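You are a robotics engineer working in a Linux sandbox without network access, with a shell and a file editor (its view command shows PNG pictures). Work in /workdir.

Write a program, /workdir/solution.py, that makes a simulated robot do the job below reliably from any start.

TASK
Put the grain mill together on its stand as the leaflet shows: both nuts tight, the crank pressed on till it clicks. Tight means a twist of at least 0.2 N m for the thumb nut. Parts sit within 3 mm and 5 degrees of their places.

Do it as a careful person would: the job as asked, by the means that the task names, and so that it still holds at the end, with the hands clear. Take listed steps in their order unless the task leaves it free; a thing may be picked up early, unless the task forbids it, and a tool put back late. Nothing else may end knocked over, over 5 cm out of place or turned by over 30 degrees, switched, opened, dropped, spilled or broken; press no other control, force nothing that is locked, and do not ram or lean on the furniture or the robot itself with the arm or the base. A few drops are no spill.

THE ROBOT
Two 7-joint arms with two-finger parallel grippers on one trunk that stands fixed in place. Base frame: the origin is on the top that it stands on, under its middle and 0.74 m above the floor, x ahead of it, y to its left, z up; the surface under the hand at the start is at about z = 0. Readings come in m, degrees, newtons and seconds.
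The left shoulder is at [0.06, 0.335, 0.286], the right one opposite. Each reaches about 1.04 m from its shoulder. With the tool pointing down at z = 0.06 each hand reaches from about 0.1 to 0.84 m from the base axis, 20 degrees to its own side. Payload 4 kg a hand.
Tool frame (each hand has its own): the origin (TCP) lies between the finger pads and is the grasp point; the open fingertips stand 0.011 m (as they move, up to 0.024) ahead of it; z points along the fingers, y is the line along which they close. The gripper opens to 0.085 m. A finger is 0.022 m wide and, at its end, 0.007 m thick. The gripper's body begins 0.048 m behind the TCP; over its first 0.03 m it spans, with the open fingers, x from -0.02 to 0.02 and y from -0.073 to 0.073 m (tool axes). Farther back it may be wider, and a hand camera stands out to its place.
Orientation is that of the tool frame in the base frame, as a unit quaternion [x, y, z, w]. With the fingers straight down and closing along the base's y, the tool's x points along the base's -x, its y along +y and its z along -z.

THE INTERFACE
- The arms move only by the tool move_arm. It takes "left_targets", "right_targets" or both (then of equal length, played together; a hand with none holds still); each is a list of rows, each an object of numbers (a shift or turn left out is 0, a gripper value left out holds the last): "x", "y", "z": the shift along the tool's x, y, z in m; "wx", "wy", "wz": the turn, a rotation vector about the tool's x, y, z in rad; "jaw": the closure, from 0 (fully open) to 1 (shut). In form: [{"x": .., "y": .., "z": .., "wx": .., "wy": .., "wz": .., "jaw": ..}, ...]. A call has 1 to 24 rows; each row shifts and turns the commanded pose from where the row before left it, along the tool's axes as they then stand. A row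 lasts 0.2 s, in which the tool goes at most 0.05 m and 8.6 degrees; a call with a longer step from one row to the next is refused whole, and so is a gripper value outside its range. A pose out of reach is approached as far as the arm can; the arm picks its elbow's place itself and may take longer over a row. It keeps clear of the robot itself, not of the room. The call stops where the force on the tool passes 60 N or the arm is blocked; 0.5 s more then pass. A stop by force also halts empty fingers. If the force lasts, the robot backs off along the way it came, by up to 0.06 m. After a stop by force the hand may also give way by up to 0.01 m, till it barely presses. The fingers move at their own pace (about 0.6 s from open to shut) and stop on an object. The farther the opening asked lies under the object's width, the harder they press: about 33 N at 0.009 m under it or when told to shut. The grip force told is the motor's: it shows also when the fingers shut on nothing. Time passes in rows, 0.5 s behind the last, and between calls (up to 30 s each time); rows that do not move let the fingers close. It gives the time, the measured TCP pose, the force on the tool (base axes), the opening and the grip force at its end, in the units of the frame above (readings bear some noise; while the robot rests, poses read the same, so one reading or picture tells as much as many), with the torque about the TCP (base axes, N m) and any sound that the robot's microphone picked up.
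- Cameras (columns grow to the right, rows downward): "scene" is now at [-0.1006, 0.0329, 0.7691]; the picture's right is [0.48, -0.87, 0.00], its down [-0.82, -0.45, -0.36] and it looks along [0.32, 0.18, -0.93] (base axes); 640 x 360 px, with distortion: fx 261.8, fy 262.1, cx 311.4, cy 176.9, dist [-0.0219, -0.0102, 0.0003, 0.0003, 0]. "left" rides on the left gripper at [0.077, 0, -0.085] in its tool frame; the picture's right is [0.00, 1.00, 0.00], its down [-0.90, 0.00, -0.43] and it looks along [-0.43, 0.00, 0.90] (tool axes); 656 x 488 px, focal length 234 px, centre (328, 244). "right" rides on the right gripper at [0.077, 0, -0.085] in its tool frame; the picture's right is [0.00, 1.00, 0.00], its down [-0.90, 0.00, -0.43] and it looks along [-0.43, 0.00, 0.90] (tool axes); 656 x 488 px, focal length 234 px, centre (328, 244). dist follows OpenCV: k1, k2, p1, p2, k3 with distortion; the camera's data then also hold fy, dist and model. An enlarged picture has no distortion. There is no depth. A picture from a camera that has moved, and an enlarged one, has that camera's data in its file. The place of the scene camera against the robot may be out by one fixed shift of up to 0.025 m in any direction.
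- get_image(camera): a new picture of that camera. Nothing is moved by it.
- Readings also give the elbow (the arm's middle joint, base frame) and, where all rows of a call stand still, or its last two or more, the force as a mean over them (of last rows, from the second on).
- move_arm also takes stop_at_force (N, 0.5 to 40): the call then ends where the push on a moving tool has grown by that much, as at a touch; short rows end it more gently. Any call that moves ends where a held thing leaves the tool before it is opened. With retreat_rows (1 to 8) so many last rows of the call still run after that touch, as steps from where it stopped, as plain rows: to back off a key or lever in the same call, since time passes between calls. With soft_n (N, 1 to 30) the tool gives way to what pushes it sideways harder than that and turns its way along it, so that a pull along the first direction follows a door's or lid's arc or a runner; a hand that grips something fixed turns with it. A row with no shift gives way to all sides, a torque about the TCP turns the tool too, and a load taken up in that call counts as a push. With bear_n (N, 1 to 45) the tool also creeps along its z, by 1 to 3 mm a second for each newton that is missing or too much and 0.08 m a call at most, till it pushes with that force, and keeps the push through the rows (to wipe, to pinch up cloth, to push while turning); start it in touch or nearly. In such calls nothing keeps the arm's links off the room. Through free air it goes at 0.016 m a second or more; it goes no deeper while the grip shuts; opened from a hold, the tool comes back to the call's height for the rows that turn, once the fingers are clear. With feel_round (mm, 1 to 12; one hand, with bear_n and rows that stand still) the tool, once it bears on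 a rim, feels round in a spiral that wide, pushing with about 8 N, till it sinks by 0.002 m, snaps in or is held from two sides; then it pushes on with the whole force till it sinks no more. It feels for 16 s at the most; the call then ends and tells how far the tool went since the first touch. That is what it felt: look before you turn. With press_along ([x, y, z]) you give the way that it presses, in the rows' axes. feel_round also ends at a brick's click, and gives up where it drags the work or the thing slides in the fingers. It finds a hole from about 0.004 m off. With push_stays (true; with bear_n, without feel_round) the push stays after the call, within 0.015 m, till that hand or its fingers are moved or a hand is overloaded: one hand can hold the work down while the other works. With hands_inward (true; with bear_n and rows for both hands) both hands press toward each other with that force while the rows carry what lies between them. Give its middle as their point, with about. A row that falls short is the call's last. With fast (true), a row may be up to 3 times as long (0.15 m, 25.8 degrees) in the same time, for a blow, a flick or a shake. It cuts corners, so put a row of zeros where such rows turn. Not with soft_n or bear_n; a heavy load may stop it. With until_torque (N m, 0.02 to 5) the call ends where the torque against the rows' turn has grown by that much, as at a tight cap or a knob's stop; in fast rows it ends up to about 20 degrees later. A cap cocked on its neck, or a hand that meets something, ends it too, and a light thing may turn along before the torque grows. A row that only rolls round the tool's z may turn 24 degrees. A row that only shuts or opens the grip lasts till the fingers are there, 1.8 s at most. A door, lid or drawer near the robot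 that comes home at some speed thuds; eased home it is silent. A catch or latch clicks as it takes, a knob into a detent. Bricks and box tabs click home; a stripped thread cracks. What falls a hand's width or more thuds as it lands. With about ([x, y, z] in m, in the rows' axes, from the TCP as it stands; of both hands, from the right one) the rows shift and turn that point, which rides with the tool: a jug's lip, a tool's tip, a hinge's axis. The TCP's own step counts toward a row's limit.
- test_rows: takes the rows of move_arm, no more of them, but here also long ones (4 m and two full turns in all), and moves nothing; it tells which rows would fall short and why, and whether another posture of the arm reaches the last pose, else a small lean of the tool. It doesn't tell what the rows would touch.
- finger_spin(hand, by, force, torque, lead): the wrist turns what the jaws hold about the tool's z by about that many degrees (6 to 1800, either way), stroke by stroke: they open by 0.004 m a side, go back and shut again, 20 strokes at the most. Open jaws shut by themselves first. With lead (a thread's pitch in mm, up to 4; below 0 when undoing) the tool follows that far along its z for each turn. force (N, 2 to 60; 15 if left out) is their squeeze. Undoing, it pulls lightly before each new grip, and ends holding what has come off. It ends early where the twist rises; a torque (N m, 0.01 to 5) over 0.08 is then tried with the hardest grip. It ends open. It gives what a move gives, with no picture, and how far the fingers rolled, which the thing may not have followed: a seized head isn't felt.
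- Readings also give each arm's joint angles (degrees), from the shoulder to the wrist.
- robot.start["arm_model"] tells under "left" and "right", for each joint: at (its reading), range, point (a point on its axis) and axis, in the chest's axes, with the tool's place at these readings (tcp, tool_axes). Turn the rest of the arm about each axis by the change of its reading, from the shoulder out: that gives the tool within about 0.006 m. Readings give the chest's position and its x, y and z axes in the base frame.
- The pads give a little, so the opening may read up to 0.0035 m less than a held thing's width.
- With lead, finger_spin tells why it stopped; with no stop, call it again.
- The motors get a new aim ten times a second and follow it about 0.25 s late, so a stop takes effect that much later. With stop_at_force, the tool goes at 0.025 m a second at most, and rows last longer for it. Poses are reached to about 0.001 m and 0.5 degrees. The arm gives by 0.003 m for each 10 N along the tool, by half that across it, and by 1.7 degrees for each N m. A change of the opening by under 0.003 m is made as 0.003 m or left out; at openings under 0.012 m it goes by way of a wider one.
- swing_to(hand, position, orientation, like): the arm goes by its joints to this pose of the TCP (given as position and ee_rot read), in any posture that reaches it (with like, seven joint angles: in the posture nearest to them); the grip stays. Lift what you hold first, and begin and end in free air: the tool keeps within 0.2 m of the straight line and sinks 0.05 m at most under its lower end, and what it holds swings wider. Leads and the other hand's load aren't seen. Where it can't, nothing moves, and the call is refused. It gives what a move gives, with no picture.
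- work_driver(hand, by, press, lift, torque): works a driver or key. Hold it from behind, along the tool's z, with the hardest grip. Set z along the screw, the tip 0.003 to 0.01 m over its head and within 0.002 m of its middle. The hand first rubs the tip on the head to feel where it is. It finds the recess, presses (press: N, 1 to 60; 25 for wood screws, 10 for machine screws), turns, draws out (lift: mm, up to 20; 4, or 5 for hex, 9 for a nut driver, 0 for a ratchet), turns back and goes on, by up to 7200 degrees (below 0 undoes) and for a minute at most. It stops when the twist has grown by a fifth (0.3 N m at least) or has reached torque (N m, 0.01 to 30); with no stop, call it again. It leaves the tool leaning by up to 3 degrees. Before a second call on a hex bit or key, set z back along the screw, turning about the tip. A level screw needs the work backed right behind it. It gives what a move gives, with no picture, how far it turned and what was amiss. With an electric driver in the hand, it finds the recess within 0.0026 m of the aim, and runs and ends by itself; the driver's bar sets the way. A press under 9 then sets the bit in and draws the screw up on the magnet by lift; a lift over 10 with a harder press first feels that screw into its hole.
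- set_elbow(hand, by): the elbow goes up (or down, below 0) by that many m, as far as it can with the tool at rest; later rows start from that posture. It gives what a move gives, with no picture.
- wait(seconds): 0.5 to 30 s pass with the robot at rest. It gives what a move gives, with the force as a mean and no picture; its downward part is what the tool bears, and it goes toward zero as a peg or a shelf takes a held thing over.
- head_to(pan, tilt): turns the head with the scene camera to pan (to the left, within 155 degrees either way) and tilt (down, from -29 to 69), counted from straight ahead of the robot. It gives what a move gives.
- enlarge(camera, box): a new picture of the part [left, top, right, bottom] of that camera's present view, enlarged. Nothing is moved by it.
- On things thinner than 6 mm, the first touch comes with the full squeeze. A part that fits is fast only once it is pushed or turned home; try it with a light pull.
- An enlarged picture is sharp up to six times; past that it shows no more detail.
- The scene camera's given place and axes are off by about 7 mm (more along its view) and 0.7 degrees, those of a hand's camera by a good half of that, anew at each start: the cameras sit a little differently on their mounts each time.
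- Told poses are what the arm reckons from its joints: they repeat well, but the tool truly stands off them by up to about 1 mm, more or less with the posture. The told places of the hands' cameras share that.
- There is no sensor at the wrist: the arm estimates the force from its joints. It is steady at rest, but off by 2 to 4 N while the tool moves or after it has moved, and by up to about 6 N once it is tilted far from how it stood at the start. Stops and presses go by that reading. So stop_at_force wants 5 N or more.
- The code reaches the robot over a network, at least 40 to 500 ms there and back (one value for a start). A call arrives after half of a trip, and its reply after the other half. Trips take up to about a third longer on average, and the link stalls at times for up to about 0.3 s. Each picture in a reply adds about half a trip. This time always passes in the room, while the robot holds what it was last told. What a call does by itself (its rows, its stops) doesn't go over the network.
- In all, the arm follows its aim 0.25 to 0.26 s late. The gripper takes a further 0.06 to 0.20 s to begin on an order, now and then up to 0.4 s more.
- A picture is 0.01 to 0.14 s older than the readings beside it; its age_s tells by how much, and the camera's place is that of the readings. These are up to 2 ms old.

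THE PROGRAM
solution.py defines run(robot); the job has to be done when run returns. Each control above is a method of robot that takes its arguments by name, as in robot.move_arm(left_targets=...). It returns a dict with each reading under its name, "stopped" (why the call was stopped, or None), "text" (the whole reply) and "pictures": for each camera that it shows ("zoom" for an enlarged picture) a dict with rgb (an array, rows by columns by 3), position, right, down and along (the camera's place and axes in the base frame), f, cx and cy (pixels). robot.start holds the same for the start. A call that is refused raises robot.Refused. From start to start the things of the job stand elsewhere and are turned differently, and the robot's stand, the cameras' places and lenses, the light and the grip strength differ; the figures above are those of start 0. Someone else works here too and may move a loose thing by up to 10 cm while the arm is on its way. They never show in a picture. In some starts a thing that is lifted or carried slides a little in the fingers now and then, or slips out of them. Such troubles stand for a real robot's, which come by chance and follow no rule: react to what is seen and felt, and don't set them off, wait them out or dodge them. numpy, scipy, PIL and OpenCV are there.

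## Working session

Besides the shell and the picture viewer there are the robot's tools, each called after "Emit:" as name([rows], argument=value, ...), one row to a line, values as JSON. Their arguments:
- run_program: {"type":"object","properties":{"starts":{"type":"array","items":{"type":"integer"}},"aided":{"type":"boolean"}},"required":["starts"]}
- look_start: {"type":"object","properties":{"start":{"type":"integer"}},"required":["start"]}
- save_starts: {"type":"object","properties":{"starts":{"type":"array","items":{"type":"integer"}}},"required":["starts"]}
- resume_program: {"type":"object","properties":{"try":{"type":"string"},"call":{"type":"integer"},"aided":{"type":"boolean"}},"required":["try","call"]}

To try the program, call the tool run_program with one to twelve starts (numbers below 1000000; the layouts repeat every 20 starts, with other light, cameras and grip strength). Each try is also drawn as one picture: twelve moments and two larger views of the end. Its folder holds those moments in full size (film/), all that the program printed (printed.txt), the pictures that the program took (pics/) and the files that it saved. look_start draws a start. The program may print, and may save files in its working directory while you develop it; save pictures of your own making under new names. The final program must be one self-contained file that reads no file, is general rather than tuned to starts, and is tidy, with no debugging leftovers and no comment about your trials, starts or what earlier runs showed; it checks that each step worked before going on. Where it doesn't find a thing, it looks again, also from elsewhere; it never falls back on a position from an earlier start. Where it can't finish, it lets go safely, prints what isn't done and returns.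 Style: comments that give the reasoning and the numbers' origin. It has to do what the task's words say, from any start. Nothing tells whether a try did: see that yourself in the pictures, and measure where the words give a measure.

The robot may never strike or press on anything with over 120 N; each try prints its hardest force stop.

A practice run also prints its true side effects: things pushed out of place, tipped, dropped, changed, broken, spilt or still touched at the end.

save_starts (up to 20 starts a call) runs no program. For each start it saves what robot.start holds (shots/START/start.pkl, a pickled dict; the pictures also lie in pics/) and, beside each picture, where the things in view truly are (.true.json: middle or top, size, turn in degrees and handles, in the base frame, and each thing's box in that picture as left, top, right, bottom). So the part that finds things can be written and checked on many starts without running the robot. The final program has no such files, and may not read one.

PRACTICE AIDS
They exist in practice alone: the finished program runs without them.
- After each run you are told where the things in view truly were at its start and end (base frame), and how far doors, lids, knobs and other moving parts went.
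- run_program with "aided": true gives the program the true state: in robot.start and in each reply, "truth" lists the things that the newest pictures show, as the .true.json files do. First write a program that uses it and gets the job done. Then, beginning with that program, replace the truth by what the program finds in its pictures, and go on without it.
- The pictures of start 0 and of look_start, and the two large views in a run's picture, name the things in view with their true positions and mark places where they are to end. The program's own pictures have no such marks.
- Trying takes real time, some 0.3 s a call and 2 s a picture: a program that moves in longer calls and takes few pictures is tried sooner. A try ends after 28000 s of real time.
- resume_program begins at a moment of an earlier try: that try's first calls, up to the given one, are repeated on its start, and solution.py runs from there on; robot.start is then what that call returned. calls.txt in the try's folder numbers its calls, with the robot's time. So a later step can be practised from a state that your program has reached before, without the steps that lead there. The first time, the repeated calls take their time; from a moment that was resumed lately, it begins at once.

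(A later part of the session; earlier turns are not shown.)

```bash
cd /workdir; sed -n '16,200p' runs/013_start0/dev.txt | cut -c1-140 | grep -v judge | head -70
```

```text
[ 58   202] == cone burr
[ 58   202] == hold 33 1 0 11
[ 68   249]  search cone burr
[ 77   274]  identify cone burr (array([449.4, 172.4,  13. ]), 0)
[ 77   274] MISHAP in take the cone burr wasn't where it had been seen
[ 93   314]  taken, opening 33.6
[ 98   320]    fit gauge [-0.3  0.4 -0.1] [ 0.1 -0.2 -0. ] 0.60 v005
[103   328] == hold 33 1 40 2
[118   351]  taken, opening 33.6
[123   355]    fit gauge [-0.5  0.1  0.3] [-0.1  0.1 -0. ] 0.46 v008
[128   363] == hold 33 1 40 0
[137   372]  search cone burr
[146   398]  identify cone burr (array([190.7,  86.6,  13. ]), 0)
[146   398] MISHAP in take the cone burr wasn't where it had been seen
[162   436]  taken, opening 33.6
[167   440]    fit gauge [-0.1 -0.   0.1] [ 0.4 -0.   0. ] 0.45 v013
[172   448] == hold 32 1 40 4
[187   465]  taken, opening 33.6
[192   469]    fit gauge [-0.1  0.1  0.2] [ 0.1  0.2 -0. ] 0.41 v016
[197   476] == hold 29 8 40 0
[211   503]    stop: stopped in row 5 (right hand): the held thing left the tool; the commanded  | F [ 1.5  1.  -0.5] z 58.4 {}
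[211   503]  search cone burr
[221   537]  identify cone burr (array([190.9,  86.1,  13. ]), 0)
[221   537] MISHAP in take the cone burr slipped out
[221   537] == hold 29 8 40 2
[236   579]    stop: stopped in row 5 (right hand): the held thing left the tool; the commanded  | F [ 0.4  0.5 -0.4] z 57.9 {}
[236   579]  search cone burr
[246   613]  identify cone burr (array([190.7,  86.4,  13. ]), 0)
[246   613] MISHAP in take the cone burr slipped out
[246   613] == hold 31 1 40 7
[262   651]  taken, opening 32.4
[267   655]    fit gauge [-0.6  0.2  0. ] [-0.2  1.1  0. ] 0.43 v023
[272   663] == hold 29 8 0 11
[286   684]    stop: stopped in row 5 (right hand): the held thing left the tool; the commanded  | F [ 0.6  0.3 -1.9] z 56.7 {}
[286   684]  search cone burr
[296   711]  identify cone burr (array([189.5,  86.4,  13. ]), 0)
[296   711] MISHAP in take the cone burr slipped out
```

```bash
cd /workdir && ls -la . dev src runs | head -100 && wc -l src/* && cat dev/build.sh dev/hook.py dev/resume.sh
```

```text
.:
total 116
drwxr-xr-x  8 agent agent  4096 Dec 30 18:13 .
drwxr-xr-x 22 root  root   4096 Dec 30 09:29 ..
drwxr-xr-x  2 agent agent  4096 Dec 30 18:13 dev
drwxr-xr-x  2 agent agent  4096 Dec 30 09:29 pics
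drwxr-xr-x 32 agent agent  4096 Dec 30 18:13 runs
drwxr-xr-x 22 agent agent  4096 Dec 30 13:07 shots
-rw-r--r--  1 agent agent 85911 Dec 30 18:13 solution.py
drwxr-xr-x  2 agent agent  4096 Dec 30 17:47 src
drwxr-xr-x  3 agent agent  4096 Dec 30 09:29 start0

dev:
total 140
drwxr-xr-x 2 agent agent 4096 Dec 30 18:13 .
drwxr-xr-x 8 agent agent 4096 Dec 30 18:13 ..
-rw-r--r-- 1 agent agent 2837 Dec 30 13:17 ba0.py
-rw-r--r-- 1 agent agent 2820 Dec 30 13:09 base.py
-rwxr-xr-x 1 agent agent  152 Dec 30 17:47 build.sh
-rw-r--r-- 1 agent agent  676 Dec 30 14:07 data.py
-rw-r--r-- 1 agent agent 1443 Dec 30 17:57 dumps.py
-rw-r--r-- 1 agent agent 4517 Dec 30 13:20 dv.py
-rw-r--r-- 1 agent agent  736 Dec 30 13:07 e1.py
-rw-r--r-- 1 agent agent 2196 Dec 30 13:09 e2.py
-rw-r--r-- 1 agent agent 1563 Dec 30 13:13 e3.py
-rw-r--r-- 1 agent agent 2362 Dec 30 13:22 e4.py
-rw-r--r-- 1 agent agent 3770 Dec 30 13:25 e5.py
-rw-r--r-- 1 agent agent 1032 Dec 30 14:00 e6.py
-rw-r--r-- 1 agent agent 1165 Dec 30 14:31 e7.py
-rw-r--r-- 1 agent agent  798 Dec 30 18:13 e8.py
-rw-r--r-- 1 agent agent  360 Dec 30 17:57 ed.py
-rw-r--r-- 1 agent agent 5708 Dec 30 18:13 hook.py
-rw-r--r-- 1 agent agent  749 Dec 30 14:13 kinds.py
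-rw-r--r-- 1 agent agent 4957 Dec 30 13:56 m_parts.py
-rw-r--r-- 1 agent agent 2500 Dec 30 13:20 m_stand.py
-rw-r--r-- 1 agent agent  663 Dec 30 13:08 mont.py
-rwxr-xr-x 1 agent agent  191 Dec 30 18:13 resume.sh
-rw-r--r-- 1 agent agent  250 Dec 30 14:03 show2.py
-rw-r--r-- 1 agent agent  225 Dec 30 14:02 show_survey.py
-rw-r--r-- 1 agent agent 1076 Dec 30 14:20 t_find.py
-rw-r--r-- 1 agent agent 1038 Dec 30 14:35 t_holds.py
-rw-r--r-- 1 agent agent 1113 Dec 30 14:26 t_lay.py
-rw-r--r-- 1 agent agent 1492 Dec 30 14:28 t_leaf.py
-rw-r--r-- 1 agent agent 2013 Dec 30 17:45 t_plan.py
-rw-r--r-- 1 agent agent  640 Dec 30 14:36 t_relief.py
-rw-r--r-- 1 agent agent  753 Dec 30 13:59 truth.py

runs:
total 128
drwxr-xr-x 32 agent agent 4096 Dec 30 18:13 .
drwxr-xr-x  8 agent agent 4096 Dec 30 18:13 ..
drwxr-xr-x  4 agent agent 4096 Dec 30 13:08 002_start0
drwxr-xr-x  4 agent agent 4096 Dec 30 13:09 003_start0
drwxr-xr-x  4 agent agent 4096 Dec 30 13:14 004_start0
drwxr-xr-x  4 agent agent 4096 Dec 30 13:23 005_start0
drwxr-xr-x  4 agent agent 4096 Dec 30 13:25 006_start0
drwxr-xr-x  4 agent agent 4096 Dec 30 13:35 007_start0
drwxr-xr-x  4 agent agent 4096 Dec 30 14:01 008_start0
drwxr-xr-x  4 agent agent 4096 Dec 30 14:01 008_start1
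drwxr-xr-x  4 agent agent 4096 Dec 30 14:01 008_start2
drwxr-xr-x  4 agent agent 4096 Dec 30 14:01 008_start3
drwxr-xr-x  4 agent agent 4096 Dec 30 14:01 008_start4
drwxr-xr-x  4 agent agent 4096 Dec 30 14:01 008_start5
drwxr-xr-x  4 agent agent 4096 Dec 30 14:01 008_start6
drwxr-xr-x  4 agent agent 4096 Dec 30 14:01 008_start7
drwxr-xr-x  4 agent agent 4096 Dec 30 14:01 008_start8
drwxr-xr-x  4 agent agent 4096 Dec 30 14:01 008_start9
drwxr-xr-x  4 agent agent 4096 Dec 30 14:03 009_start10
drwxr-xr-x  4 agent agent 4096 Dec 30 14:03 009_start11
drwxr-xr-x  4 agent agent 4096 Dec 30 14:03 009_start12
drwxr-xr-x  4 agent agent 4096 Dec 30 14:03 009_start13
drwxr-xr-x  4 agent agent 4096 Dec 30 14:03 009_start14
drwxr-xr-x  4 agent agent 4096 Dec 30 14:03 009_start15
drwxr-xr-x  4 agent agent 4096 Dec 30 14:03 009_start16
drwxr-xr-x  4 agent agent 4096 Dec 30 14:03 009_start17
drwxr-xr-x  4 agent agent 4096 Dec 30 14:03 009_start18
drwxr-xr-x  4 agent agent 4096 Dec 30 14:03 009_start19
drwxr-xr-x  4 agent agent 4096 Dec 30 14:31 010_start0
drwxr-xr-x  4 agent agent 4096 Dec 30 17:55 011_start0
drwxr-xr-x  4 agent agent 4096 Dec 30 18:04 012_start0
drwxr-xr-x  4 agent agent 4096 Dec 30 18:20 013_start0

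src:
total 100
drwxr-xr-x 2 agent agent  4096 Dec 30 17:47 .
drwxr-xr-x 8 agent agent  4096 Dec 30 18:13 ..
-rw-r--r-- 1 agent agent  1721 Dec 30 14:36 10_geom.py
-rw-r--r-- 1 agent agent  7358 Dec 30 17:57 20_solids.py
-rw-r--r-- 1 agent agent 12086 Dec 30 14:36 30_view.py
-rw-r--r-- 1 agent agent  3742 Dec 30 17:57 40_mill.py
-rw-r--r-- 1 agent agent  6420 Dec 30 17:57 45_find.py
-rw-r--r-- 1 agent agent 11130 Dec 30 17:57 50_arm.py
-rw-r--r-- 1 agent agent  7179 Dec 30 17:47 55_hand.py
-rw-r--r-- 1 agent agent  4667 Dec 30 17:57 60_parts.py
-rw-r--r-- 1 agent agent  7067 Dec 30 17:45 65_plan.py
-rw-r--r-- 1 agent agent 18035 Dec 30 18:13 70_job.py
   74 src/10_geom.py
  141 src/20_solids.py
  239 src/30_view.py
   50 src/40_mill.py
  106 src/45_find.py
  221 src/50_arm.py
  131 src/55_hand.py
   73 src/60_parts.py
  132 src/65_plan.py
  369 src/70_job.py
 1536 total
#!/bin/bash
cd /workdir; cat src/*.py $([ "$1" = clean ] || echo dev/hook.py) $2 > solution.py; python3 -m py_compile solution.py && rm -rf __pycache__


# ======== development logging (not part of the solution) ========
import pickle, time
np.set_printoptions(precision=1, suppress=True, linewidth=200)
_LOG = open('dev.txt', 'w'); _N = [0]; _CLOCK = [0.0]; _CALLS = [0]
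def _say(*a):
    print(f'[{_CALLS[0]:3d} {_CLOCK[0]:5.0f}]', *a, file=_LOG, flush=True)
def _d(A, B):
    """B against A: shift of the origin in mm, turn in degrees, base axes"""
    return f'{(B[:3,3]-A[:3,3])/MM} {np.degrees(log_rot(B[:3,:3]@A[:3,:3].T))}'
def _dump(tag, view, shape, T0, T, others, **kw):
    _N[0] += 1
    pic = dict(view.picture); pic['rgb'] = cv2.imencode('.jpg', view.rgb, [1, 95])[1]
    nm = lambda s: next((k for k, v in globals().items() if v is s and k.isupper()), None)
    pickle.dump(dict(tag=tag, pic=pic, camT=view.T, bench=view.bench, shape=nm(shape), T0=T0, T=T, others=[(nm(s), P) for s, P in others if nm(s)],
                     tool=view.covers[0][1] if view.covers else None, opening=_W[0], **kw), open(f'v{_N[0]:03d}.pkl', 'wb'))
    return f'v{_N[0]:03d}'
_IN = []; _W = [0]
def _wrap(cls, name, before=None, after=None):
    f = getattr(cls, name)
    def g(self, *a, **k):
        _IN.append(name)
        try:
            if before: before(self, *a, **k)
            r = f(self, *a, **k)
            if after: after(self, r, *a, **k)
            return r
        except Mishap as e:
            if name in ('take', 'set_down', 'put_on', 'slide_in', 'screw_on', 'press_on', 'route'): _say('MISHAP in', name, e)
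            raise
        finally: _IN.pop()
    setattr(cls, name, g)
_fit = fit
def fit(views, shape, T, freedom, reach, others=(), frame=None):
    r = _fit(views, shape, T, freedom, reach, others, frame)
    if _IN and 'identify' not in _IN and 'survey' not in _IN and _IN[-1] != 'judge':
        _say('   fit', _IN[-1], _d(T, r[0]), f'{r[1]:.2f}', _dump(_IN[-1], views[0], shape, T, r[0], others, score=r[1], freedom=freedom, reach=reach, frame=frame))
    return r
def _judged(self, r, view, T, reach, others=(), spin=0):
    if 'identify' not in _IN and 'survey' not in _IN:
        _say('   judge', _d(T, r[0]), f'{r[1]:.2f}', _dump('judge', view, self.shape, T, r[0], others, score=r[1], reach=reach))
_wrap(Rest, 'judge', None, _judged)
def _read(self, r, reply):
    _CLOCK[0] = reply.get('clock', _CLOCK[0]); _W[0] = self.opening
    if reply.get('stopped') or 'sound' in reply['text'].lower() or 'heard' in reply['text'].lower():
        _say('   stop:', str(reply.get('stopped'))[:75], '| F', self.force, 'z %.1f' % (self.T[2, 3] / MM), {k: v for k, v in reply.items() if not k.startswith(('left', 'right', 'chest', 'head', 'pictures', 'text', 'clock', 'stopped', 'arm_model'))})
_wrap(Arm, 'read', None, _read)
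for _n in ('spot', 'gauge', 'sight_stand', 'sight_guide', 'set_down', 'put_on', 'slide_in', 'screw_on', 'press_on', 'inspect'):
    if hasattr(Job, _n): _wrap(Job, _n)
def _moved(self, r, *goals, **how):
    if 'lower' in _IN or 'slide_in' == _IN[-2:][0] and 'stop_at_force' in how: _say('     moved: off goal', (self.T[:3, 3] - goals[-1][:3, 3]) / MM, 'F', self.force, 'STOP' if r else '')
_wrap(Arm, 'move', None, _moved)
import base64, zlib
_RESUME = None
def _mounting(job, p):
    _say('==', p); b = job.bench
    st = dict(job.robot.start); st['pictures'] = {n: dict(st['pictures'][n], rgb=np.zeros((488, 656, 3), np.uint8)) for n in ('left', 'right')}
    state = dict(start=st, arms=[(a.mount, a.white, a.aim) for a in job.arms], stand=b.stand, relief=b.relief.astype(np.float16), calls=_CALLS[0],
                 parts=[(q.T, q.rests.index(q.rest), q.mounted) for q in b.parts + [b.holder]])
    open(f'state{_CALLS[0]}.bin', 'wb').write(zlib.compress(pickle.dumps(state)))
_wrap(Job, 'mount', _mounting)
_mount, _survey = Job.mount, Job.survey
def _mount2(job, p):
    if not p.mounted: return _mount(job, p)
def _survey2(job):
    if not _RESUME: return _survey(job)
    s, b = _RESUME, job.bench
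    for a, (m, w, aim) in zip(job.arms, s['arms']):
        a.read(job.robot._r.start); a.mount, a.white, a.aim = m, w, aim
    b.stand, b.relief = s['stand'], s['relief'].astype(np.float32); _CALLS[0] = s['calls']
    for q, (T, r, m) in zip(b.parts + [b.holder], s['parts']): q.T, q.rest, q.mounted = T, q.rests[r], m
Job.mount, Job.survey = _mount2, _survey2
_wrap(Job, 'search', lambda s, p, *a, **k: _say(' search', p))
_wrap(Job, 'take', None, lambda s, r, p, plan: _say(' taken, opening %.1f' % (plan.arm.opening / MM)))
_wrap(Job, 'lower', None, lambda s, r, *a, **k: _say(' lowered to %.1f' % (r / MM)))
_wrap(Job, 'press', None, lambda s, r, arm, *a, **k: _say(' pressed', a, k, 'z %.1f' % (arm.T[2, 3] / MM), arm.force))
_wrap(Job, 'identify', None, lambda s, r, p, *a, **k: _say(' identify', p, r and (apply(p.T, p.shape.middle) / MM, p.rests.index(p.rest))))
_wrap(Job, 'survey', None, lambda s, r: _say('stand', s.bench.stand[:3, 3] / MM, '%.2f' % heading(s.bench.stand[:, 0]), [_d(np.eye(4), a.mount) for a in s.arms]))
_wrap(Bench, 'route', None, lambda s, r, p, *a: _say(' route', r[0].arm.name, 'tilt %.0f' % lean(r[0].hold.T @ DOWN), 'pick %.1f place %.1f' % (r[0].picks[0].cost, r[0].places[0].cost), 'via spot' if r[1] else ''))
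_wrap(Arm, 'swing', None, lambda s, r, T, *a: r or _say('   no swing', s.name, T[:3, 3] / MM))
_wrap(Arm, 'reaches', None, lambda s, r, T: r or _say('   no reach', s.name, T[:3, 3] / MM))
class _Counter:
    def __init__(s, r): s._r = r
    def __getattr__(s, n):
        f = getattr(s._r, n)
        if n == 'start' and _RESUME: return _RESUME['start']
        if n in ('start', 'Refused'): return f
        def g(**k):
            _CALLS[0] += 1
            return f(**k)
        return g
_run = run
def run(robot):
    _run(_Counter(robot))
#!/bin/bash
# resume.sh RUN CALL [extra]
cd /workdir; dev/build.sh dev $3
echo "_RESUME = pickle.loads(zlib.decompress(base64.b64decode('$(base64 -w0 runs/$1/state$2.bin)')))" >> solution.py
```

```bash
cd /workdir && cat src/40_mill.py src/60_parts.py
```

```text
# ----------------------------------------------------------------------------------------------
# The mill. Sizes (mm) are measured on its parts; each has its origin in the middle of its underside.
# ----------------------------------------------------------------------------------------------

PLATE, DECK, DECK_FRONT = 10.0, 74.0, -44.6     # the stand's origin is under the spindle, x to its back
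POST_Y, POST_TOP = 52.0, 183.5


def tube(inner, outer, height, paint, chamfer=0.0):
    """A ring with a chamfer round the top of its bore."""
    top = [(inner + chamfer, height), (inner, height - chamfer)] if chamfer else [(inner, height)]
    return Shape(Lathe([(inner, 0), (outer, 0), (outer, height)] + top, paint))


def circle(radius, x, y, z):
    return Lathe([(radius, 0), (radius + 0.01, 0)], at=(x, y, z + 0.01), rims=[0], walls=False)


POSTS = [Lathe([(0, DECK), (3, DECK), (3, POST_TOP - 1), (2, POST_TOP), (0, POST_TOP)], at=(0, y, 0), rims=[3])
         for y in (-POST_Y, POST_Y)]
STAND = Shape(    # the rounded edges of its wood show 0.8 mm under its faces
    Block((-117.2, -71.4, 0), (51, 71.4, PLATE - 0.8), "walnut"),
    Block((DECK_FRONT, -61.5, 63.2), (44.6, 61.5, DECK - 0.8), "walnut", lambda x, y, z: z > 72 or x < -44 and abs(y) > 61),
    *[Block((DECK_FRONT, 32.2 * s, PLATE - 0.8), (44.6, 61.5 * s, 63.2), "walnut", lambda x, y, z: x < -44 and 10 < z < 62) for s in (-1, 1)],
    Lathe([(30.35, 73), (34.85, 73), (34.85, DECK + 4.9), (32.2, DECK + 4.9), (30.35, DECK + 3)], rims=[2, 3, 4], walls=False),
    Lathe([(8.2, DECK - 8), (12, DECK - 8), (12, DECK), (9.26, DECK), (8.2, DECK - 1)], rims=[2, 3], walls=False),
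    *[circle(4.1, x, y, PLATE + 1.2) for x in (-61.9, -103.7) for y in (-59.8, 59.8)],
    *POSTS)
BIN = Shape(    # 80 x 60 x 46 with 4 mm walls; its rounded edges show 0.4 mm inside of that
    Block((-39.6, -29.6, 0), (39.6, 29.6, 4), "teak", lambda x, y, z: z < 1),
    *[Block((-39.6, 26.2 * s, 0), (39.6, 29.6 * s, 45.7), "teak", lambda x, y, z: z > 45 and x == 0 or abs(y) > 29 and 1 < z < 45) for s in (-1, 1)],
    *[Block((36.2 * s, -29.6, 0), (39.6 * s, 29.6, 45.7), "teak", lambda x, y, z: z > 45 and y == 0) for s in (-1, 1)],
    Lathe([(0, 0), (6, 0), (7.9, 2), (7.9, 20), (0, 20)], "brass", at=(-59.6, 0, 29), along="x", rims=[2]), rough=0.55)
BUSH = Shape(Lathe([(5.3, 0), (6.9, 0), (8, 1.1), (8, 8), (11.8, 8), (11.8, 18), (6.5, 18), (5.3, 17)], "white"))
SPINDLE = Shape(Lathe([(0, 0), (3.9, 0), (5, 1.1), (5, 16), (8.85, 16), (8.85, 21), (5, 21), (5, 132.6), (3.6, 134), (0, 134)]))
HOLDER = Shape(Block((-30, -30, 0), (30, 30, 5), "teak"), Block((-23.8, -23.8, 5), (23.8, 23.8, 30), "teak", lambda x, y, z: z > 6))
SPACER = tube(5.4, 9.7, 9, "red", 1.2)
CONE = Shape(Lathe([(5.7, 0), (16.5, 0), (10.3, 26), (5.7, 26)], "iron"), rough=0.45)
HOUSING = Shape(Lathe([(21.15, 0), (29.9, 0), (29.9, 38), (27.2, 38), (25.9, 36.8), (25.9, 26.2), (21.15, 26.2)], "green"))
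RING_BURR = Shape(Lathe([(18.6, 0), (25.4, 0), (25.4, 22.7), (24.2, 24), (21.05, 24), (18.6, 21.45)], "iron", rims=[1, 2, 3, 4, 5]))
HOPPER = Shape(Lathe([(26.1, 0), (29.9, 0), (29.9, 15.4), (44, 37.7), (44, 46), (41.25, 46), (41.25, 38.5), (26.1, 15.4)], "tin"))
BRIDGE = Shape(Block((-64, -13, 0), (64, 13, 10), "green"), circle(8.4, 0, 0, 10), *[circle(3.65, x, 0, 10) for x in (-POST_Y, POST_Y)])
NUT = Shape(Lathe([(3.3, 0), (5.8, 0), (5.8, 4), (12.8, 4), (12.8, 14), (3.3, 14)], "brass"))
SETTING_RING = tube(6.1, 15.65, 10, "iron")
CRANK = Shape(
    Lathe([(0, 14), (5.4, 14), (5.4, 1.3), (6.7, 0), (11, 0), (11, 17), (0, 17)], "tin"),
    Block((8, -6.9, 0), (82, 6.9, 4.7), "tin"),
    Lathe([(0, 4.7), (7, 4.7), (12, 16), (12, 32), (6.9, 37), (0, 37)], "red", at=(72, 0, 0), rims=[4]))


# ----------------------------------------------------------------------------------------------
# The parts: how they rest, how they are held and where they go
# ----------------------------------------------------------------------------------------------

def plain_holds(width, low, **where):
    """Straight down if there is room; else with the pads a little to one side, or leaning."""
    return ([Hold(width, low, **where)] + [Hold(width, low, 0, PAD + s, cost=0.5, **where) for s in (-4, 4)]
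            + [Hold(width, low, tilt, 5, cost=0.5, **where) for tilt in (15, 25, 35)])


def past_the_spindle(width, low, aside):
    """The spindle stands higher over a low seat than the palm does over the fingertips, so the hand has
    to lean. From 35 degrees on the backs of the fingers also pass the posts. The plain holds serve to
    bring a part out of a tight corner."""
    return [Hold(width, low, tilt, aside, cost=-tilt / 30) for tilt in (35, 40, 45)] + plain_holds(width, low)


class Part:
    """rests[0] is upright. seat: its pose on the stand. mouth: the height of its underside, in mm, at
    which it meets what takes it. guide: "spindle" or "posts" if it is threaded on them."""

    def __init__(self, name, rests, seat=None, mouth=None, guide=None):
        self.name, self.rests, self.seat, self.guide = name, rests, seat, guide
        self.shape, self.mouth = rests[0].shape, mouth and mouth * MM
        self.T, self.rest, self.mounted = None, rests[0], False
        self.not_at = []        # places where a close look didn't show it

    def __str__(self):
        return self.name


def mill_parts():
    """The parts in the leaflet's order. Each seat follows from the sizes of the parts under it."""
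    def at(z, y=0.0, yaw=0.0):
        return shift(0, y * MM, z * MM) @ turn("z", yaw)

    both = (0, 180)
    flour_bin = Rest(BIN, [hold for yaw in both for hold in (
        [Hold(60, 28, tilt, at=(-26, 0), yaw=yaw) for tilt in (0, 15, 30)]
        + [Hold(60, 24, tilt, at=(x, 0), yaw=yaw, cost=2) for x in (0, 26) for tilt in (0, 20, 35)]
        + [Hold(4, 30, tilt, at=(0, y), yaw=yaw, cost=2.5) for y in (-28, 28) for tilt in (0, 20, 35)])], 360)
    bush, nut = Rest(BUSH, plain_holds(23.6, 9.5)), Rest(NUT, plain_holds(25.6, 5))
    bridge = Rest(BRIDGE, [Hold(26, 1.5, tilt, PAD if tilt == 0 else 4, at=(x, 0), cost=abs(x) / 30)
                           for x in (0, -25, 25) for tilt in (0, 20, 35)], 180)
    # The crank lies on its hub and its knob. A hold on the knob that leans by about 45 degrees leans
    # as much the other way once the crank stands.
    on_its_side = [Rest(CRANK, [Hold(24, 1.5, tilt, 0, at=(72, -5.5 * s), yaw=-90 * s, cost=abs(tilt - 45) / 20) for tilt in (35, 45, 55)]
                        + [Hold(24, 4, tilt, at=(72, -5.5 * s), yaw=yaw) for tilt in (0, 20) for yaw in (-90, 90)]
                        + [Hold(4.7, 6, tilt, at=(40, 16 * s), yaw=yaw, cost=0.3) for tilt in (0, 20) for yaw in both],
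                        360, shift(z=11.5 * MM) @ turn("x", 88 * s) @ shift(z=-18.5 * MM)) for s in (-1, 1)]
    top = 202       # of the spindle
    return [
        Part("flour bin", [flour_bin], at(PLATE)),
        Part("lower bush", [bush], at(66), DECK),
        Part("spindle", [Rest(SPINDLE, [Hold(10, 112, tilt) for tilt in (0, 15)])], at(68), 84),
        Part("spacer", [Rest(SPACER, past_the_spindle(19.4, 1, 3))], at(89), top, "spindle"),
        Part("cone burr", [Rest(CONE, past_the_spindle(27.5, 5, 10))], at(98), top, "spindle"),
        Part("burr housing", [Rest(HOUSING, past_the_spindle(59.8, 15, 14))], at(DECK), 79),
        Part("ring burr", [Rest(RING_BURR, past_the_spindle(50.8, 13, 7))], at(100), 112),
        Part("hopper", [Rest(HOPPER, [Hold(3, 39, tilt, PAD if tilt == 0 else 6, at=(0, 42.6), yaw=yaw)
                                      for tilt in (0, 15, 30) for yaw in both])], at(112), 124),
        Part("bridge", [bridge], at(158, yaw=90), POST_TOP, "posts"),
        Part("left thumb nut", [nut], at(168, POST_Y), POST_TOP, "posts"),
        Part("right thumb nut", [nut], at(168, -POST_Y), POST_TOP, "posts"),
        Part("upper bush", [bush], at(160), top, "spindle"),
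        Part("setting ring", [Rest(SETTING_RING, plain_holds(31.3, 1.5))], at(178), top, "spindle"),
        Part("crank", [Rest(CRANK, [Hold(22, 2, yaw=yaw) for yaw in both], 360)] + on_its_side, at(188, yaw=-90), top, "spindle"),
    ]


# The spindle is found by the holder that it stands in, with its foot 14 mm over the bench.
IN_HOLDER = shift(z=14 * MM)
LOADED_HOLDER = Rest(Shape(*HOLDER.solids, Lathe(SPINDLE.solids[0].profile / MM, at=(0, 0, 14))), period=90)
```

```bash
cd /workdir && cat src/70_job.py
```

```text
# ----------------------------------------------------------------------------------------------
# The job
# ----------------------------------------------------------------------------------------------

# From this height the cameras cover the bench in two rows of pictures. The box is the half of the
# view that looks most nearly straight down.
SURVEY_HEIGHT, SURVEY_BOX = 0.36, (164, 20, 492, 264)
SURVEY_PLACES = [(0.48, 0.11), (0.26, 0.11), (0.26, 0.35), (0.48, 0.35), (0.48, 0.59), (0.26, 0.59)]
TOUCH = 9.0         # N; the force reading is off by up to 4 N while the tool moves
THE_STAND = Rest(STAND, period=360)


class Job:
    def __init__(self, robot):
        self.robot = robot
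        self.arms = [Arm(robot, "left"), Arm(robot, "right")]
        self.bench = Bench(self.arms)

    # ---- getting about

    def rise(self, arm, height):
        if arm.aim[2, 3] < height - MM:
            arm.move(shift(z=height - arm.aim[2, 3]) @ arm.aim)

    def park(self, arm):
        x, y = SURVEY_PLACES[-1]
        home = shift(x, y * arm.side, SURVEY_HEIGHT) @ DOWN
        if apart(arm.aim, home)[0] > 0.01:
            self.rise(arm, CEILING + 0.025)
            arm.swing(home)

    def fly(self, arm, T, posture=None):
        """Swing one arm to a high pose, with the other out of its way."""
        for other in self.arms:
            if other is not arm:
                self.park(other)
        self.rise(arm, CEILING + 0.025)
        return arm.swing(T, posture)

    def go_over(self, arm, stations):
        """Swing to over the first station that the robot does reach."""
        for station in stations[:3]:
            if self.fly(arm, station.above, station.posture) and arm.reaches(station.T):
                return station
            self.check_grip(arm)
            self.bench.barred.append((arm, station.T))
        raise Mishap(f"the {arm.name} arm doesn't get there")

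    # ---- finding things

    def sweep(self, arm, places):
        """Pictures of the bench from over each (x, y) place that the arm reaches."""
        arm.jaw(FULL_OPENING)
        return [arm.enlarged(SURVEY_BOX) for x, y in places if self.fly(arm, shift(x, y, SURVEY_HEIGHT) @ DOWN)]

    def survey(self):
        """Find the stand, set the cameras by it, and find the parts and whatever else stands about."""
        bench, views = self.bench, {}
        for arm, places in zip(self.arms, (SURVEY_PLACES, SURVEY_PLACES[::-1])):
            views[arm] = self.sweep(arm, [(x, y * arm.side) for x, y in places])
            # The near row shows mostly bare bench.
            arm.white = np.median(np.vstack([v.rgb[::4, ::4].reshape(-1, 3) for v in views[arm] if v.eye[0] < 0.3]), axis=0)
            for view in views[arm]:
                view.bench = arm.white
        overview = [v for arm in self.arms for v in views[arm]]
        found = THE_STAND.find(overview, np.array([0.35, 0.0]), count=3)
        if not found or found[0][0] < 0.3:
            raise Mishap("the stand isn't in sight")
        stand = found[0][1]
        for arm in self.arms[::-1]:
            views[arm] = views[arm] + self.circle(arm, stand)
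        bench.stand = calibrate(views, stand)
        # Big parts first: they are the surest, and their places are then ruled out for the small ones.
        spindle = bench.part("spindle")
        for part in sorted(bench.parts + [bench.holder], key=lambda p: -p.shape.size.prod()):
            if part is not spindle:
                self.identify(part, overview, bench.stand[:3, 3], part.rests[1:] if part.name == "crank" else part.rests[:1])
        bench.relief = map_relief(overview, bench.things() + [(ROBOT, np.eye(4))])

    def circle(self, arm, stand):
        """Views of the stand with the hand turned three ways, from as near as the arm gets."""
        views, shoulder = [], arm.chain.points[0, :2]
        for yaw in (0, 120, 240):
            for share in (1, 0.9, 0.8, 0.7):
                place = shoulder + share * (apply(stand, (-0.02, 0, 0))[:2] - shoulder)
                if self.fly(arm, shift(*place, 0.29) @ turn("z", yaw) @ DOWN):
                    views.append(arm.look_at(STAND, stand, 12 * MM))
                    break
        return views

    def identify(self, part, views, near, rests):
        """Take the best likeness of a part in the views as its place. Tells whether there is one."""
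        bench = self.bench
        others = bench.things(part)
        taken = [(apply(T, shape.middle), shape.size[:2].min() / 2) for shape, T in others]

        def merit(score, T):
            # The parts lie together, and a place that has failed a close look counts less each time.
            place = apply(T, part.shape.middle)
            return score / (1 + (np.linalg.norm(place - near) / 0.9) ** 2) * 0.6 ** sum(np.linalg.norm(place - p) < 8 * MM for p in part.not_at)

        found = [(merit(score, T), T, rest) for rest in rests for score, T in rest.find(views, near, others, taken) if score > 0.35]
        if found:
            _, part.T, part.rest = max(found, key=lambda f: f[0])
            if part is bench.holder:
                bench.part("spindle").T = part.T @ IN_HOLDER
        return bool(found)

    def search(self, part):
        """Look for a part round where it was last, and then all over the bench."""
        bench = self.bench
        near = bench.stand[:3, 3] if part.T is None else apply(part.T, part.shape.middle)
        x, y = np.clip(near[0] + 0.06, 0.26, 0.48), near[1]
        part.T, views = None, []
        rounds = [[(x, y - 0.06), (x, y + 0.06)], [(x, y * side) for side in (1, -1) for x, y in SURVEY_PLACES]]
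        for places in rounds:
            for place in places:
                views += self.sweep(self.arms[0 if place[1] > 0 else 1], [place])
            if self.identify(part, views, near, part.rests):
                footprint = np.zeros(BENCH.shape, np.float32)
                stamp(footprint, BENCH, part.shape, part.T)
                bench.relief[grown(footprint, 4) > 0] = 0
                return
        raise Mishap(f"the {part} isn't in sight")

    def spot(self, arm, part, reach):
        """Look at a part that should lie within `reach` of where it was seen, and correct its pose."""
        bench = self.bench
        thing = bench.holder if part.name == "spindle" else part
        view = arm.look_at(thing.shape, thing.T, reach)
        others = [t for t in bench.things(part, part.T[:3, 3]) if t[1] is not thing.T]
        T, score = thing.rest.judge(view, thing.T, reach, others, spin=2)
        if score < 0.25:
            thing.not_at.append(apply(thing.T, thing.shape.middle))
            self.rise(arm, CEILING + 0.025)
            self.search(thing)
            raise Mishap(f"the {part} wasn't where it had been seen")
        thing.T = T
        if thing is not part:
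            part.T = fit([view], SPINDLE, T @ IN_HOLDER, (0.5 * MM, 0.5 * MM, 0.2 * MM, 1.5, 1.5, 0), 4 * MM, [(HOLDER, T)], T @ IN_HOLDER)[0]

    # ---- handling parts

    def take(self, part, plan):
        arm, hold = plan.arm, plan.hold
        station = self.go_over(arm, plan.picks)
        arm.jaw(hold.width + 2 * GAP)
        planned = part.T
        grip = inv(planned) @ station.T
        # Look from high up and again from close by: the part may be moved while the arm is on its way.
        over = apply(planned, part.shape.hull)[:, 2].max() + 15 * MM - apply(station.T, hand_points(hold.width))[:, 2].min()
        for reach, lift in ((15 * MM, over), (6 * MM, 0)):
            self.spot(arm, part, reach)
            if np.greater(apart(part.T, planned), (6 * MM, 5)).any():
                raise Mishap(f"the {part} has moved")
            if lift:
                stopped = arm.move(shift(z=station.above[2, 3] - station.T[2, 3]) @ part.T @ grip, shift(z=lift) @ part.T @ grip)
            else:
                stopped = arm.move_exactly(shift(z=over - 10 * MM) @ part.T @ grip) or arm.move(part.T @ grip, pace=4 * MM, stop_at_force=TOUCH)
            if stopped:
                raise Mishap(f"the hand met something on its way to the {part}")
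        arm.jaw(0)
        if not hold.fits(arm.opening):
            closed_to = arm.opening
            arm.jaw(hold.width + 2 * GAP)
            raise Mishap(f"the jaws closed to {closed_to / MM:.0f} mm on the {part}")
        arm.load, arm.hold, arm.held = part, hold, inv(plan.grip)
        arm.pads = inv(plan.grip) @ inv(part.rest.T) @ hold.frame
        part.T = None
        arm.move(shift(z=25 * MM) @ arm.aim, pace=6 * MM)
        self.check_grip(arm)
        self.rise(arm, station.above[2, 3])
        self.check_grip(arm)

    def check_grip(self, arm):
        part = arm.load
        if part and not arm.hold.fits(arm.opening):
            part.T, arm.load = arm.T @ arm.held, None
            self.search(part)
            raise Mishap(f"the {part} slipped out")

    def gauge(self, arm):
        """Measure how the part sits in the hand. The pads leave it free to slide and turn between them."""
        part = arm.load
        arm.rest()
        T = arm.T @ arm.held
        view = arm.look_at(part.shape, T, 5 * MM)
        T, agreement = fit([view], part.shape, T, (2 * MM, 0.5 * MM, 1 * MM, 1, 3, 1 if part.rest.period else 0), 3 * MM, frame=arm.T @ arm.pads)
        arm.held = inv(arm.T) @ T
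        return agreement

    def let_go(self, arm, height):
        part = arm.load
        part.T, arm.load = arm.T @ arm.held, None
        arm.jaw(arm.opening + 2 * RELEASE_GAP)
        arm.move(shift(z=25 * MM) @ arm.aim, pace=8 * MM)
        self.rise(arm, height)

    def set_down(self, part, plan, rest):
        arm = plan.arm
        station = self.go_over(arm, plan.places)
        goal = station.T @ inv(plan.grip)
        arm.move(shift(z=25 * MM) @ station.T)
        self.check_grip(arm)
        self.gauge(arm)
        arm.move(shift(z=8 * MM) @ goal @ inv(arm.held), pace=10 * MM)
        arm.move(shift(z=-MM) @ goal @ inv(arm.held), pace=2 * MM, stop_at_force=TOUCH)
        self.let_go(arm, station.above[2, 3])
        part.T, part.rest = goal, rest

    def sight_stand(self, arm, part):
        """The stand's pose as this camera sees it from here. The arm's own small errors then drop out,
        since the part in the hand is measured from the same place."""
        bench = self.bench
        view = arm.look(apply(bench.stand, STAND.solids[1].hull()), 8 * MM)
        others = [(p.shape, p.T) for p in bench.parts if p.mounted] + ([(part.shape, arm.T @ arm.held)] if arm.load else [])
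        frame = bench.stand @ shift(z=DECK * MM)
        return fit([view], STAND, bench.stand, (MM, MM, 0.5 * MM, 0, 0, 0.2), 2.5 * MM, others, frame)[0]

    def sight_guide(self, arm, part, stand):
        """How far the top of the spindle, or of the posts, lies from over the part's seat."""
        bench = self.bench
        others = [(p.shape, p.T) for p in bench.parts if p.mounted and p.name != "spindle"] + [(part.shape, arm.T @ arm.held)]
        if part.guide == "spindle":
            # The spindle leans as far as the play in its bush allows.
            shape, T, freedom = SPINDLE, stand @ bench.part("spindle").seat, (0.5 * MM, 0.5 * MM, 0.3 * MM, 1, 1, 0)
            tops = np.array([[0, 0, SPINDLE.size[2]]])
        else:
            posts = [p for p in POSTS if p.T[1, 3] * part.seat[1, 3] >= 0]
            shape, T, freedom = Shape(*posts), stand, (MM, MM, 0.3 * MM, 0, 0, 0)
            tops = np.array([p.T[:3, 3] + POST_TOP * MM * UP for p in posts])
        view = arm.look(apply(T, tops), 14 * MM)
        seen = fit([view], shape, T, freedom, 4 * MM, others, T)[0]
        return (apply(seen, tops) - apply(T, tops)).mean(0) * (1, 1, 0)

    def bring(self, part, plan):
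        """Carry a part to just over its mouth and line it up. Gives its seat as seen from there."""
        arm, bench = plan.arm, self.bench
        station = self.go_over(arm, plan.places)
        self.check_grip(arm)
        local = inv(bench.stand) @ station.T @ inv(plan.grip)
        depth = part.mouth - part.seat[2, 3]
        self.gauge(arm)
        # A guide would hide under the part, so the hand first waits a little farther from its camera.
        aside = np.zeros(3)
        if part.guide:
            aside = -unit(station.T[:3, 0] * (1, 1, 0)) * (part.shape.size[1] / 2 + 14 * MM)
        hover = shift(*aside + (depth + (28 if part.guide == "posts" else 10) * MM) * UP) @ bench.stand @ local @ inv(arm.held)
        high = shift(z=max(0, 0.215 - (hover @ arm.held)[2, 3])) @ hover
        arm.move(high)
        if arm.move(hover, pace=5 * MM, stop_at_force=TOUCH):
            raise Mishap(f"the {part} met something on its way down")
        self.check_grip(arm)
        self.gauge(arm)
        stand = self.sight_stand(arm, part)
        seat = shift(*(stand[:3, 3] - bench.stand[:3, 3]) * (0, 0, -1)) @ stand @ local
        entry = shift(*depth * UP + (self.sight_guide(arm, part, stand) if part.guide else 0)) @ seat
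        arm.move_exactly(shift(z=(arm.aim @ arm.held)[2, 3] - entry[2, 3]) @ entry @ inv(arm.held), shift(z=4 * MM) @ entry @ inv(arm.held), pace=10 * MM)
        return entry, seat, station

    def lower(self, arm, entry, seat):
        """Thread the part on and lower it till it touches. Gives how high over its seat it ends."""
        grip, depth = inv(arm.held), entry[2, 3] - seat[2, 3]
        legs = [(shift(z=-min(6 * MM, depth / 2)) @ entry, 2 * MM)]
        if depth > 30 * MM:
            legs += [(shift(z=depth / 2) @ seat, 5 * MM), (shift(z=5 * MM) @ seat, 5 * MM)]
        for T, pace in legs + [(shift(z=-3 * MM) @ seat, 2 * MM)]:
            if arm.move(T @ grip, pace=pace, stop_at_force=TOUCH):
                break
        return (arm.T @ arm.held)[2, 3] - seat[2, 3]

    def press(self, arm, force, **how):
        """Push straight down with a force, for about two seconds."""
        down = arm.aim[:3, :3].T @ -UP
        arm.send([{}] * 10, bear_n=force, press_along=down.tolist(), **how)
        arm.aim = arm.T
        return arm.reply

    def put_on(self, part, plan):
        arm = plan.arm
        entry, seat, station = self.bring(part, plan)
        high = self.lower(arm, entry, seat)
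        if high > 2 * MM:
            self.press(arm, 20, feel_round=3)
        self.let_go(arm, station.above[2, 3])
        part.T, part.mounted = self.bench.stand @ inv(self.bench.stand) @ seat, True

    def slide_in(self, part, plan):
        """The bin: carry it half into its slot, set it down, and push it home by its knob."""
        arm, bench = plan.arm, self.bench
        station = self.go_over(arm, plan.places)
        self.check_grip(arm)
        self.gauge(arm)
        arm.move(bench.stand @ shift(x=-0.095, z=0.09) @ inv(arm.held))
        arm.move(bench.stand @ shift(x=-0.095, z=0.02) @ inv(arm.held), pace=10 * MM)
        self.check_grip(arm)
        self.gauge(arm)
        seat = self.sight_stand(arm, part) @ part.seat
        grip = inv(arm.held)
        arm.move_exactly(seat @ shift(x=-0.092, z=3 * MM) @ grip, pace=5 * MM)
        if arm.move(seat @ shift(x=HALF_IN, z=3 * MM) @ grip, pace=4 * MM, stop_at_force=TOUCH):
            raise Mishap("the bin caught in its slot")
        arm.move(seat @ shift(x=HALF_IN, z=-0.5 * MM) @ grip, pace=2 * MM, stop_at_force=TOUCH)
        self.let_go(arm, 0.12)
        push = seat @ shift(-59.6 * MM - PAD * MM, 0, 20 * MM + tip_ahead(0)) @ turn("z", 0 if arm.aim[0, 0] < 0 else 180) @ DOWN
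        arm.jaw(0)
        arm.move(shift(x=HALF_IN - 10 * MM, z=0.06) @ push)
        arm.move(shift(x=HALF_IN - 10 * MM) @ push, pace=5 * MM, stop_at_force=TOUCH)
        arm.move(shift(x=-8 * MM) @ push, pace=4 * MM, stop_at_force=TOUCH)
        arm.move(shift(x=12 * MM) @ push, pace=1.5 * MM, stop_at_force=TOUCH)
        print("bin pushed to", (inv(push) @ arm.T)[:3, 3] / MM, bool(arm.reply["stopped"]))
        arm.move(shift(x=-8 * MM) @ arm.aim, shift(x=-8 * MM, z=0.05) @ arm.aim)
        part.T, part.mounted = bench.stand @ part.seat, True

    def screw_on(self, part, plan):
        arm = plan.arm
        entry, seat, station = self.bring(part, plan)
        self.lower(arm, entry, seat)
        for _ in range(8):
            reply = arm.read(self.robot.finger_spin(hand=arm.name, by=1800, force=15, torque=0.35, lead=1.0))
            print((arm.T @ arm.held)[2, 3], reply["text"][:300], [k for k in reply if "left" not in k and "right" not in k])
            if reply["stopped"] or "tight" in reply["text"]:
                break
        arm.aim, arm.rested = arm.T, False
        self.let_go(arm, station.above[2, 3])
        part.T, part.mounted = seat, True

    def press_on(self, part, plan):
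        arm = plan.arm
        entry, seat, station = self.bring(part, plan)
        self.lower(arm, entry, seat)
        print(self.press(arm, 45)["text"][:600])
        self.let_go(arm, station.above[2, 3])
        part.T, part.mounted = seat, True

    def mount(self, part):
        bench = self.bench
        seat = bench.stand @ part.seat @ shift(x=HALF_IN if part.name == "flour bin" else 0)
        how = {"bin": self.slide_in, "nut": self.screw_on, "crank": self.press_on}.get(part.name.split()[-1], self.put_on)
        for _ in range(6):
            try:
                if part.T is None:
                    self.search(part)
                plan, rest = bench.route(part, part.rests[0].alike(seat))
                self.take(part, plan)
                if rest:
                    self.set_down(part, plan, rest)
                else:
                    return how(part, plan)
            except Mishap as mishap:
                print(f"Trying anew: {mishap}.")
                if any(arm.load for arm in self.arms):
                    raise
        raise Mishap(f"the {part} isn't on")


HALF_IN = -34 * MM


def run(robot):
    job = Job(robot)
    try:
        job.survey()
        for part in job.bench.parts:
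            job.mount(part)
    except Mishap as mishap:
        print(f"Not done: {mishap}.")
    for arm in job.arms:
        job.park(arm)
```

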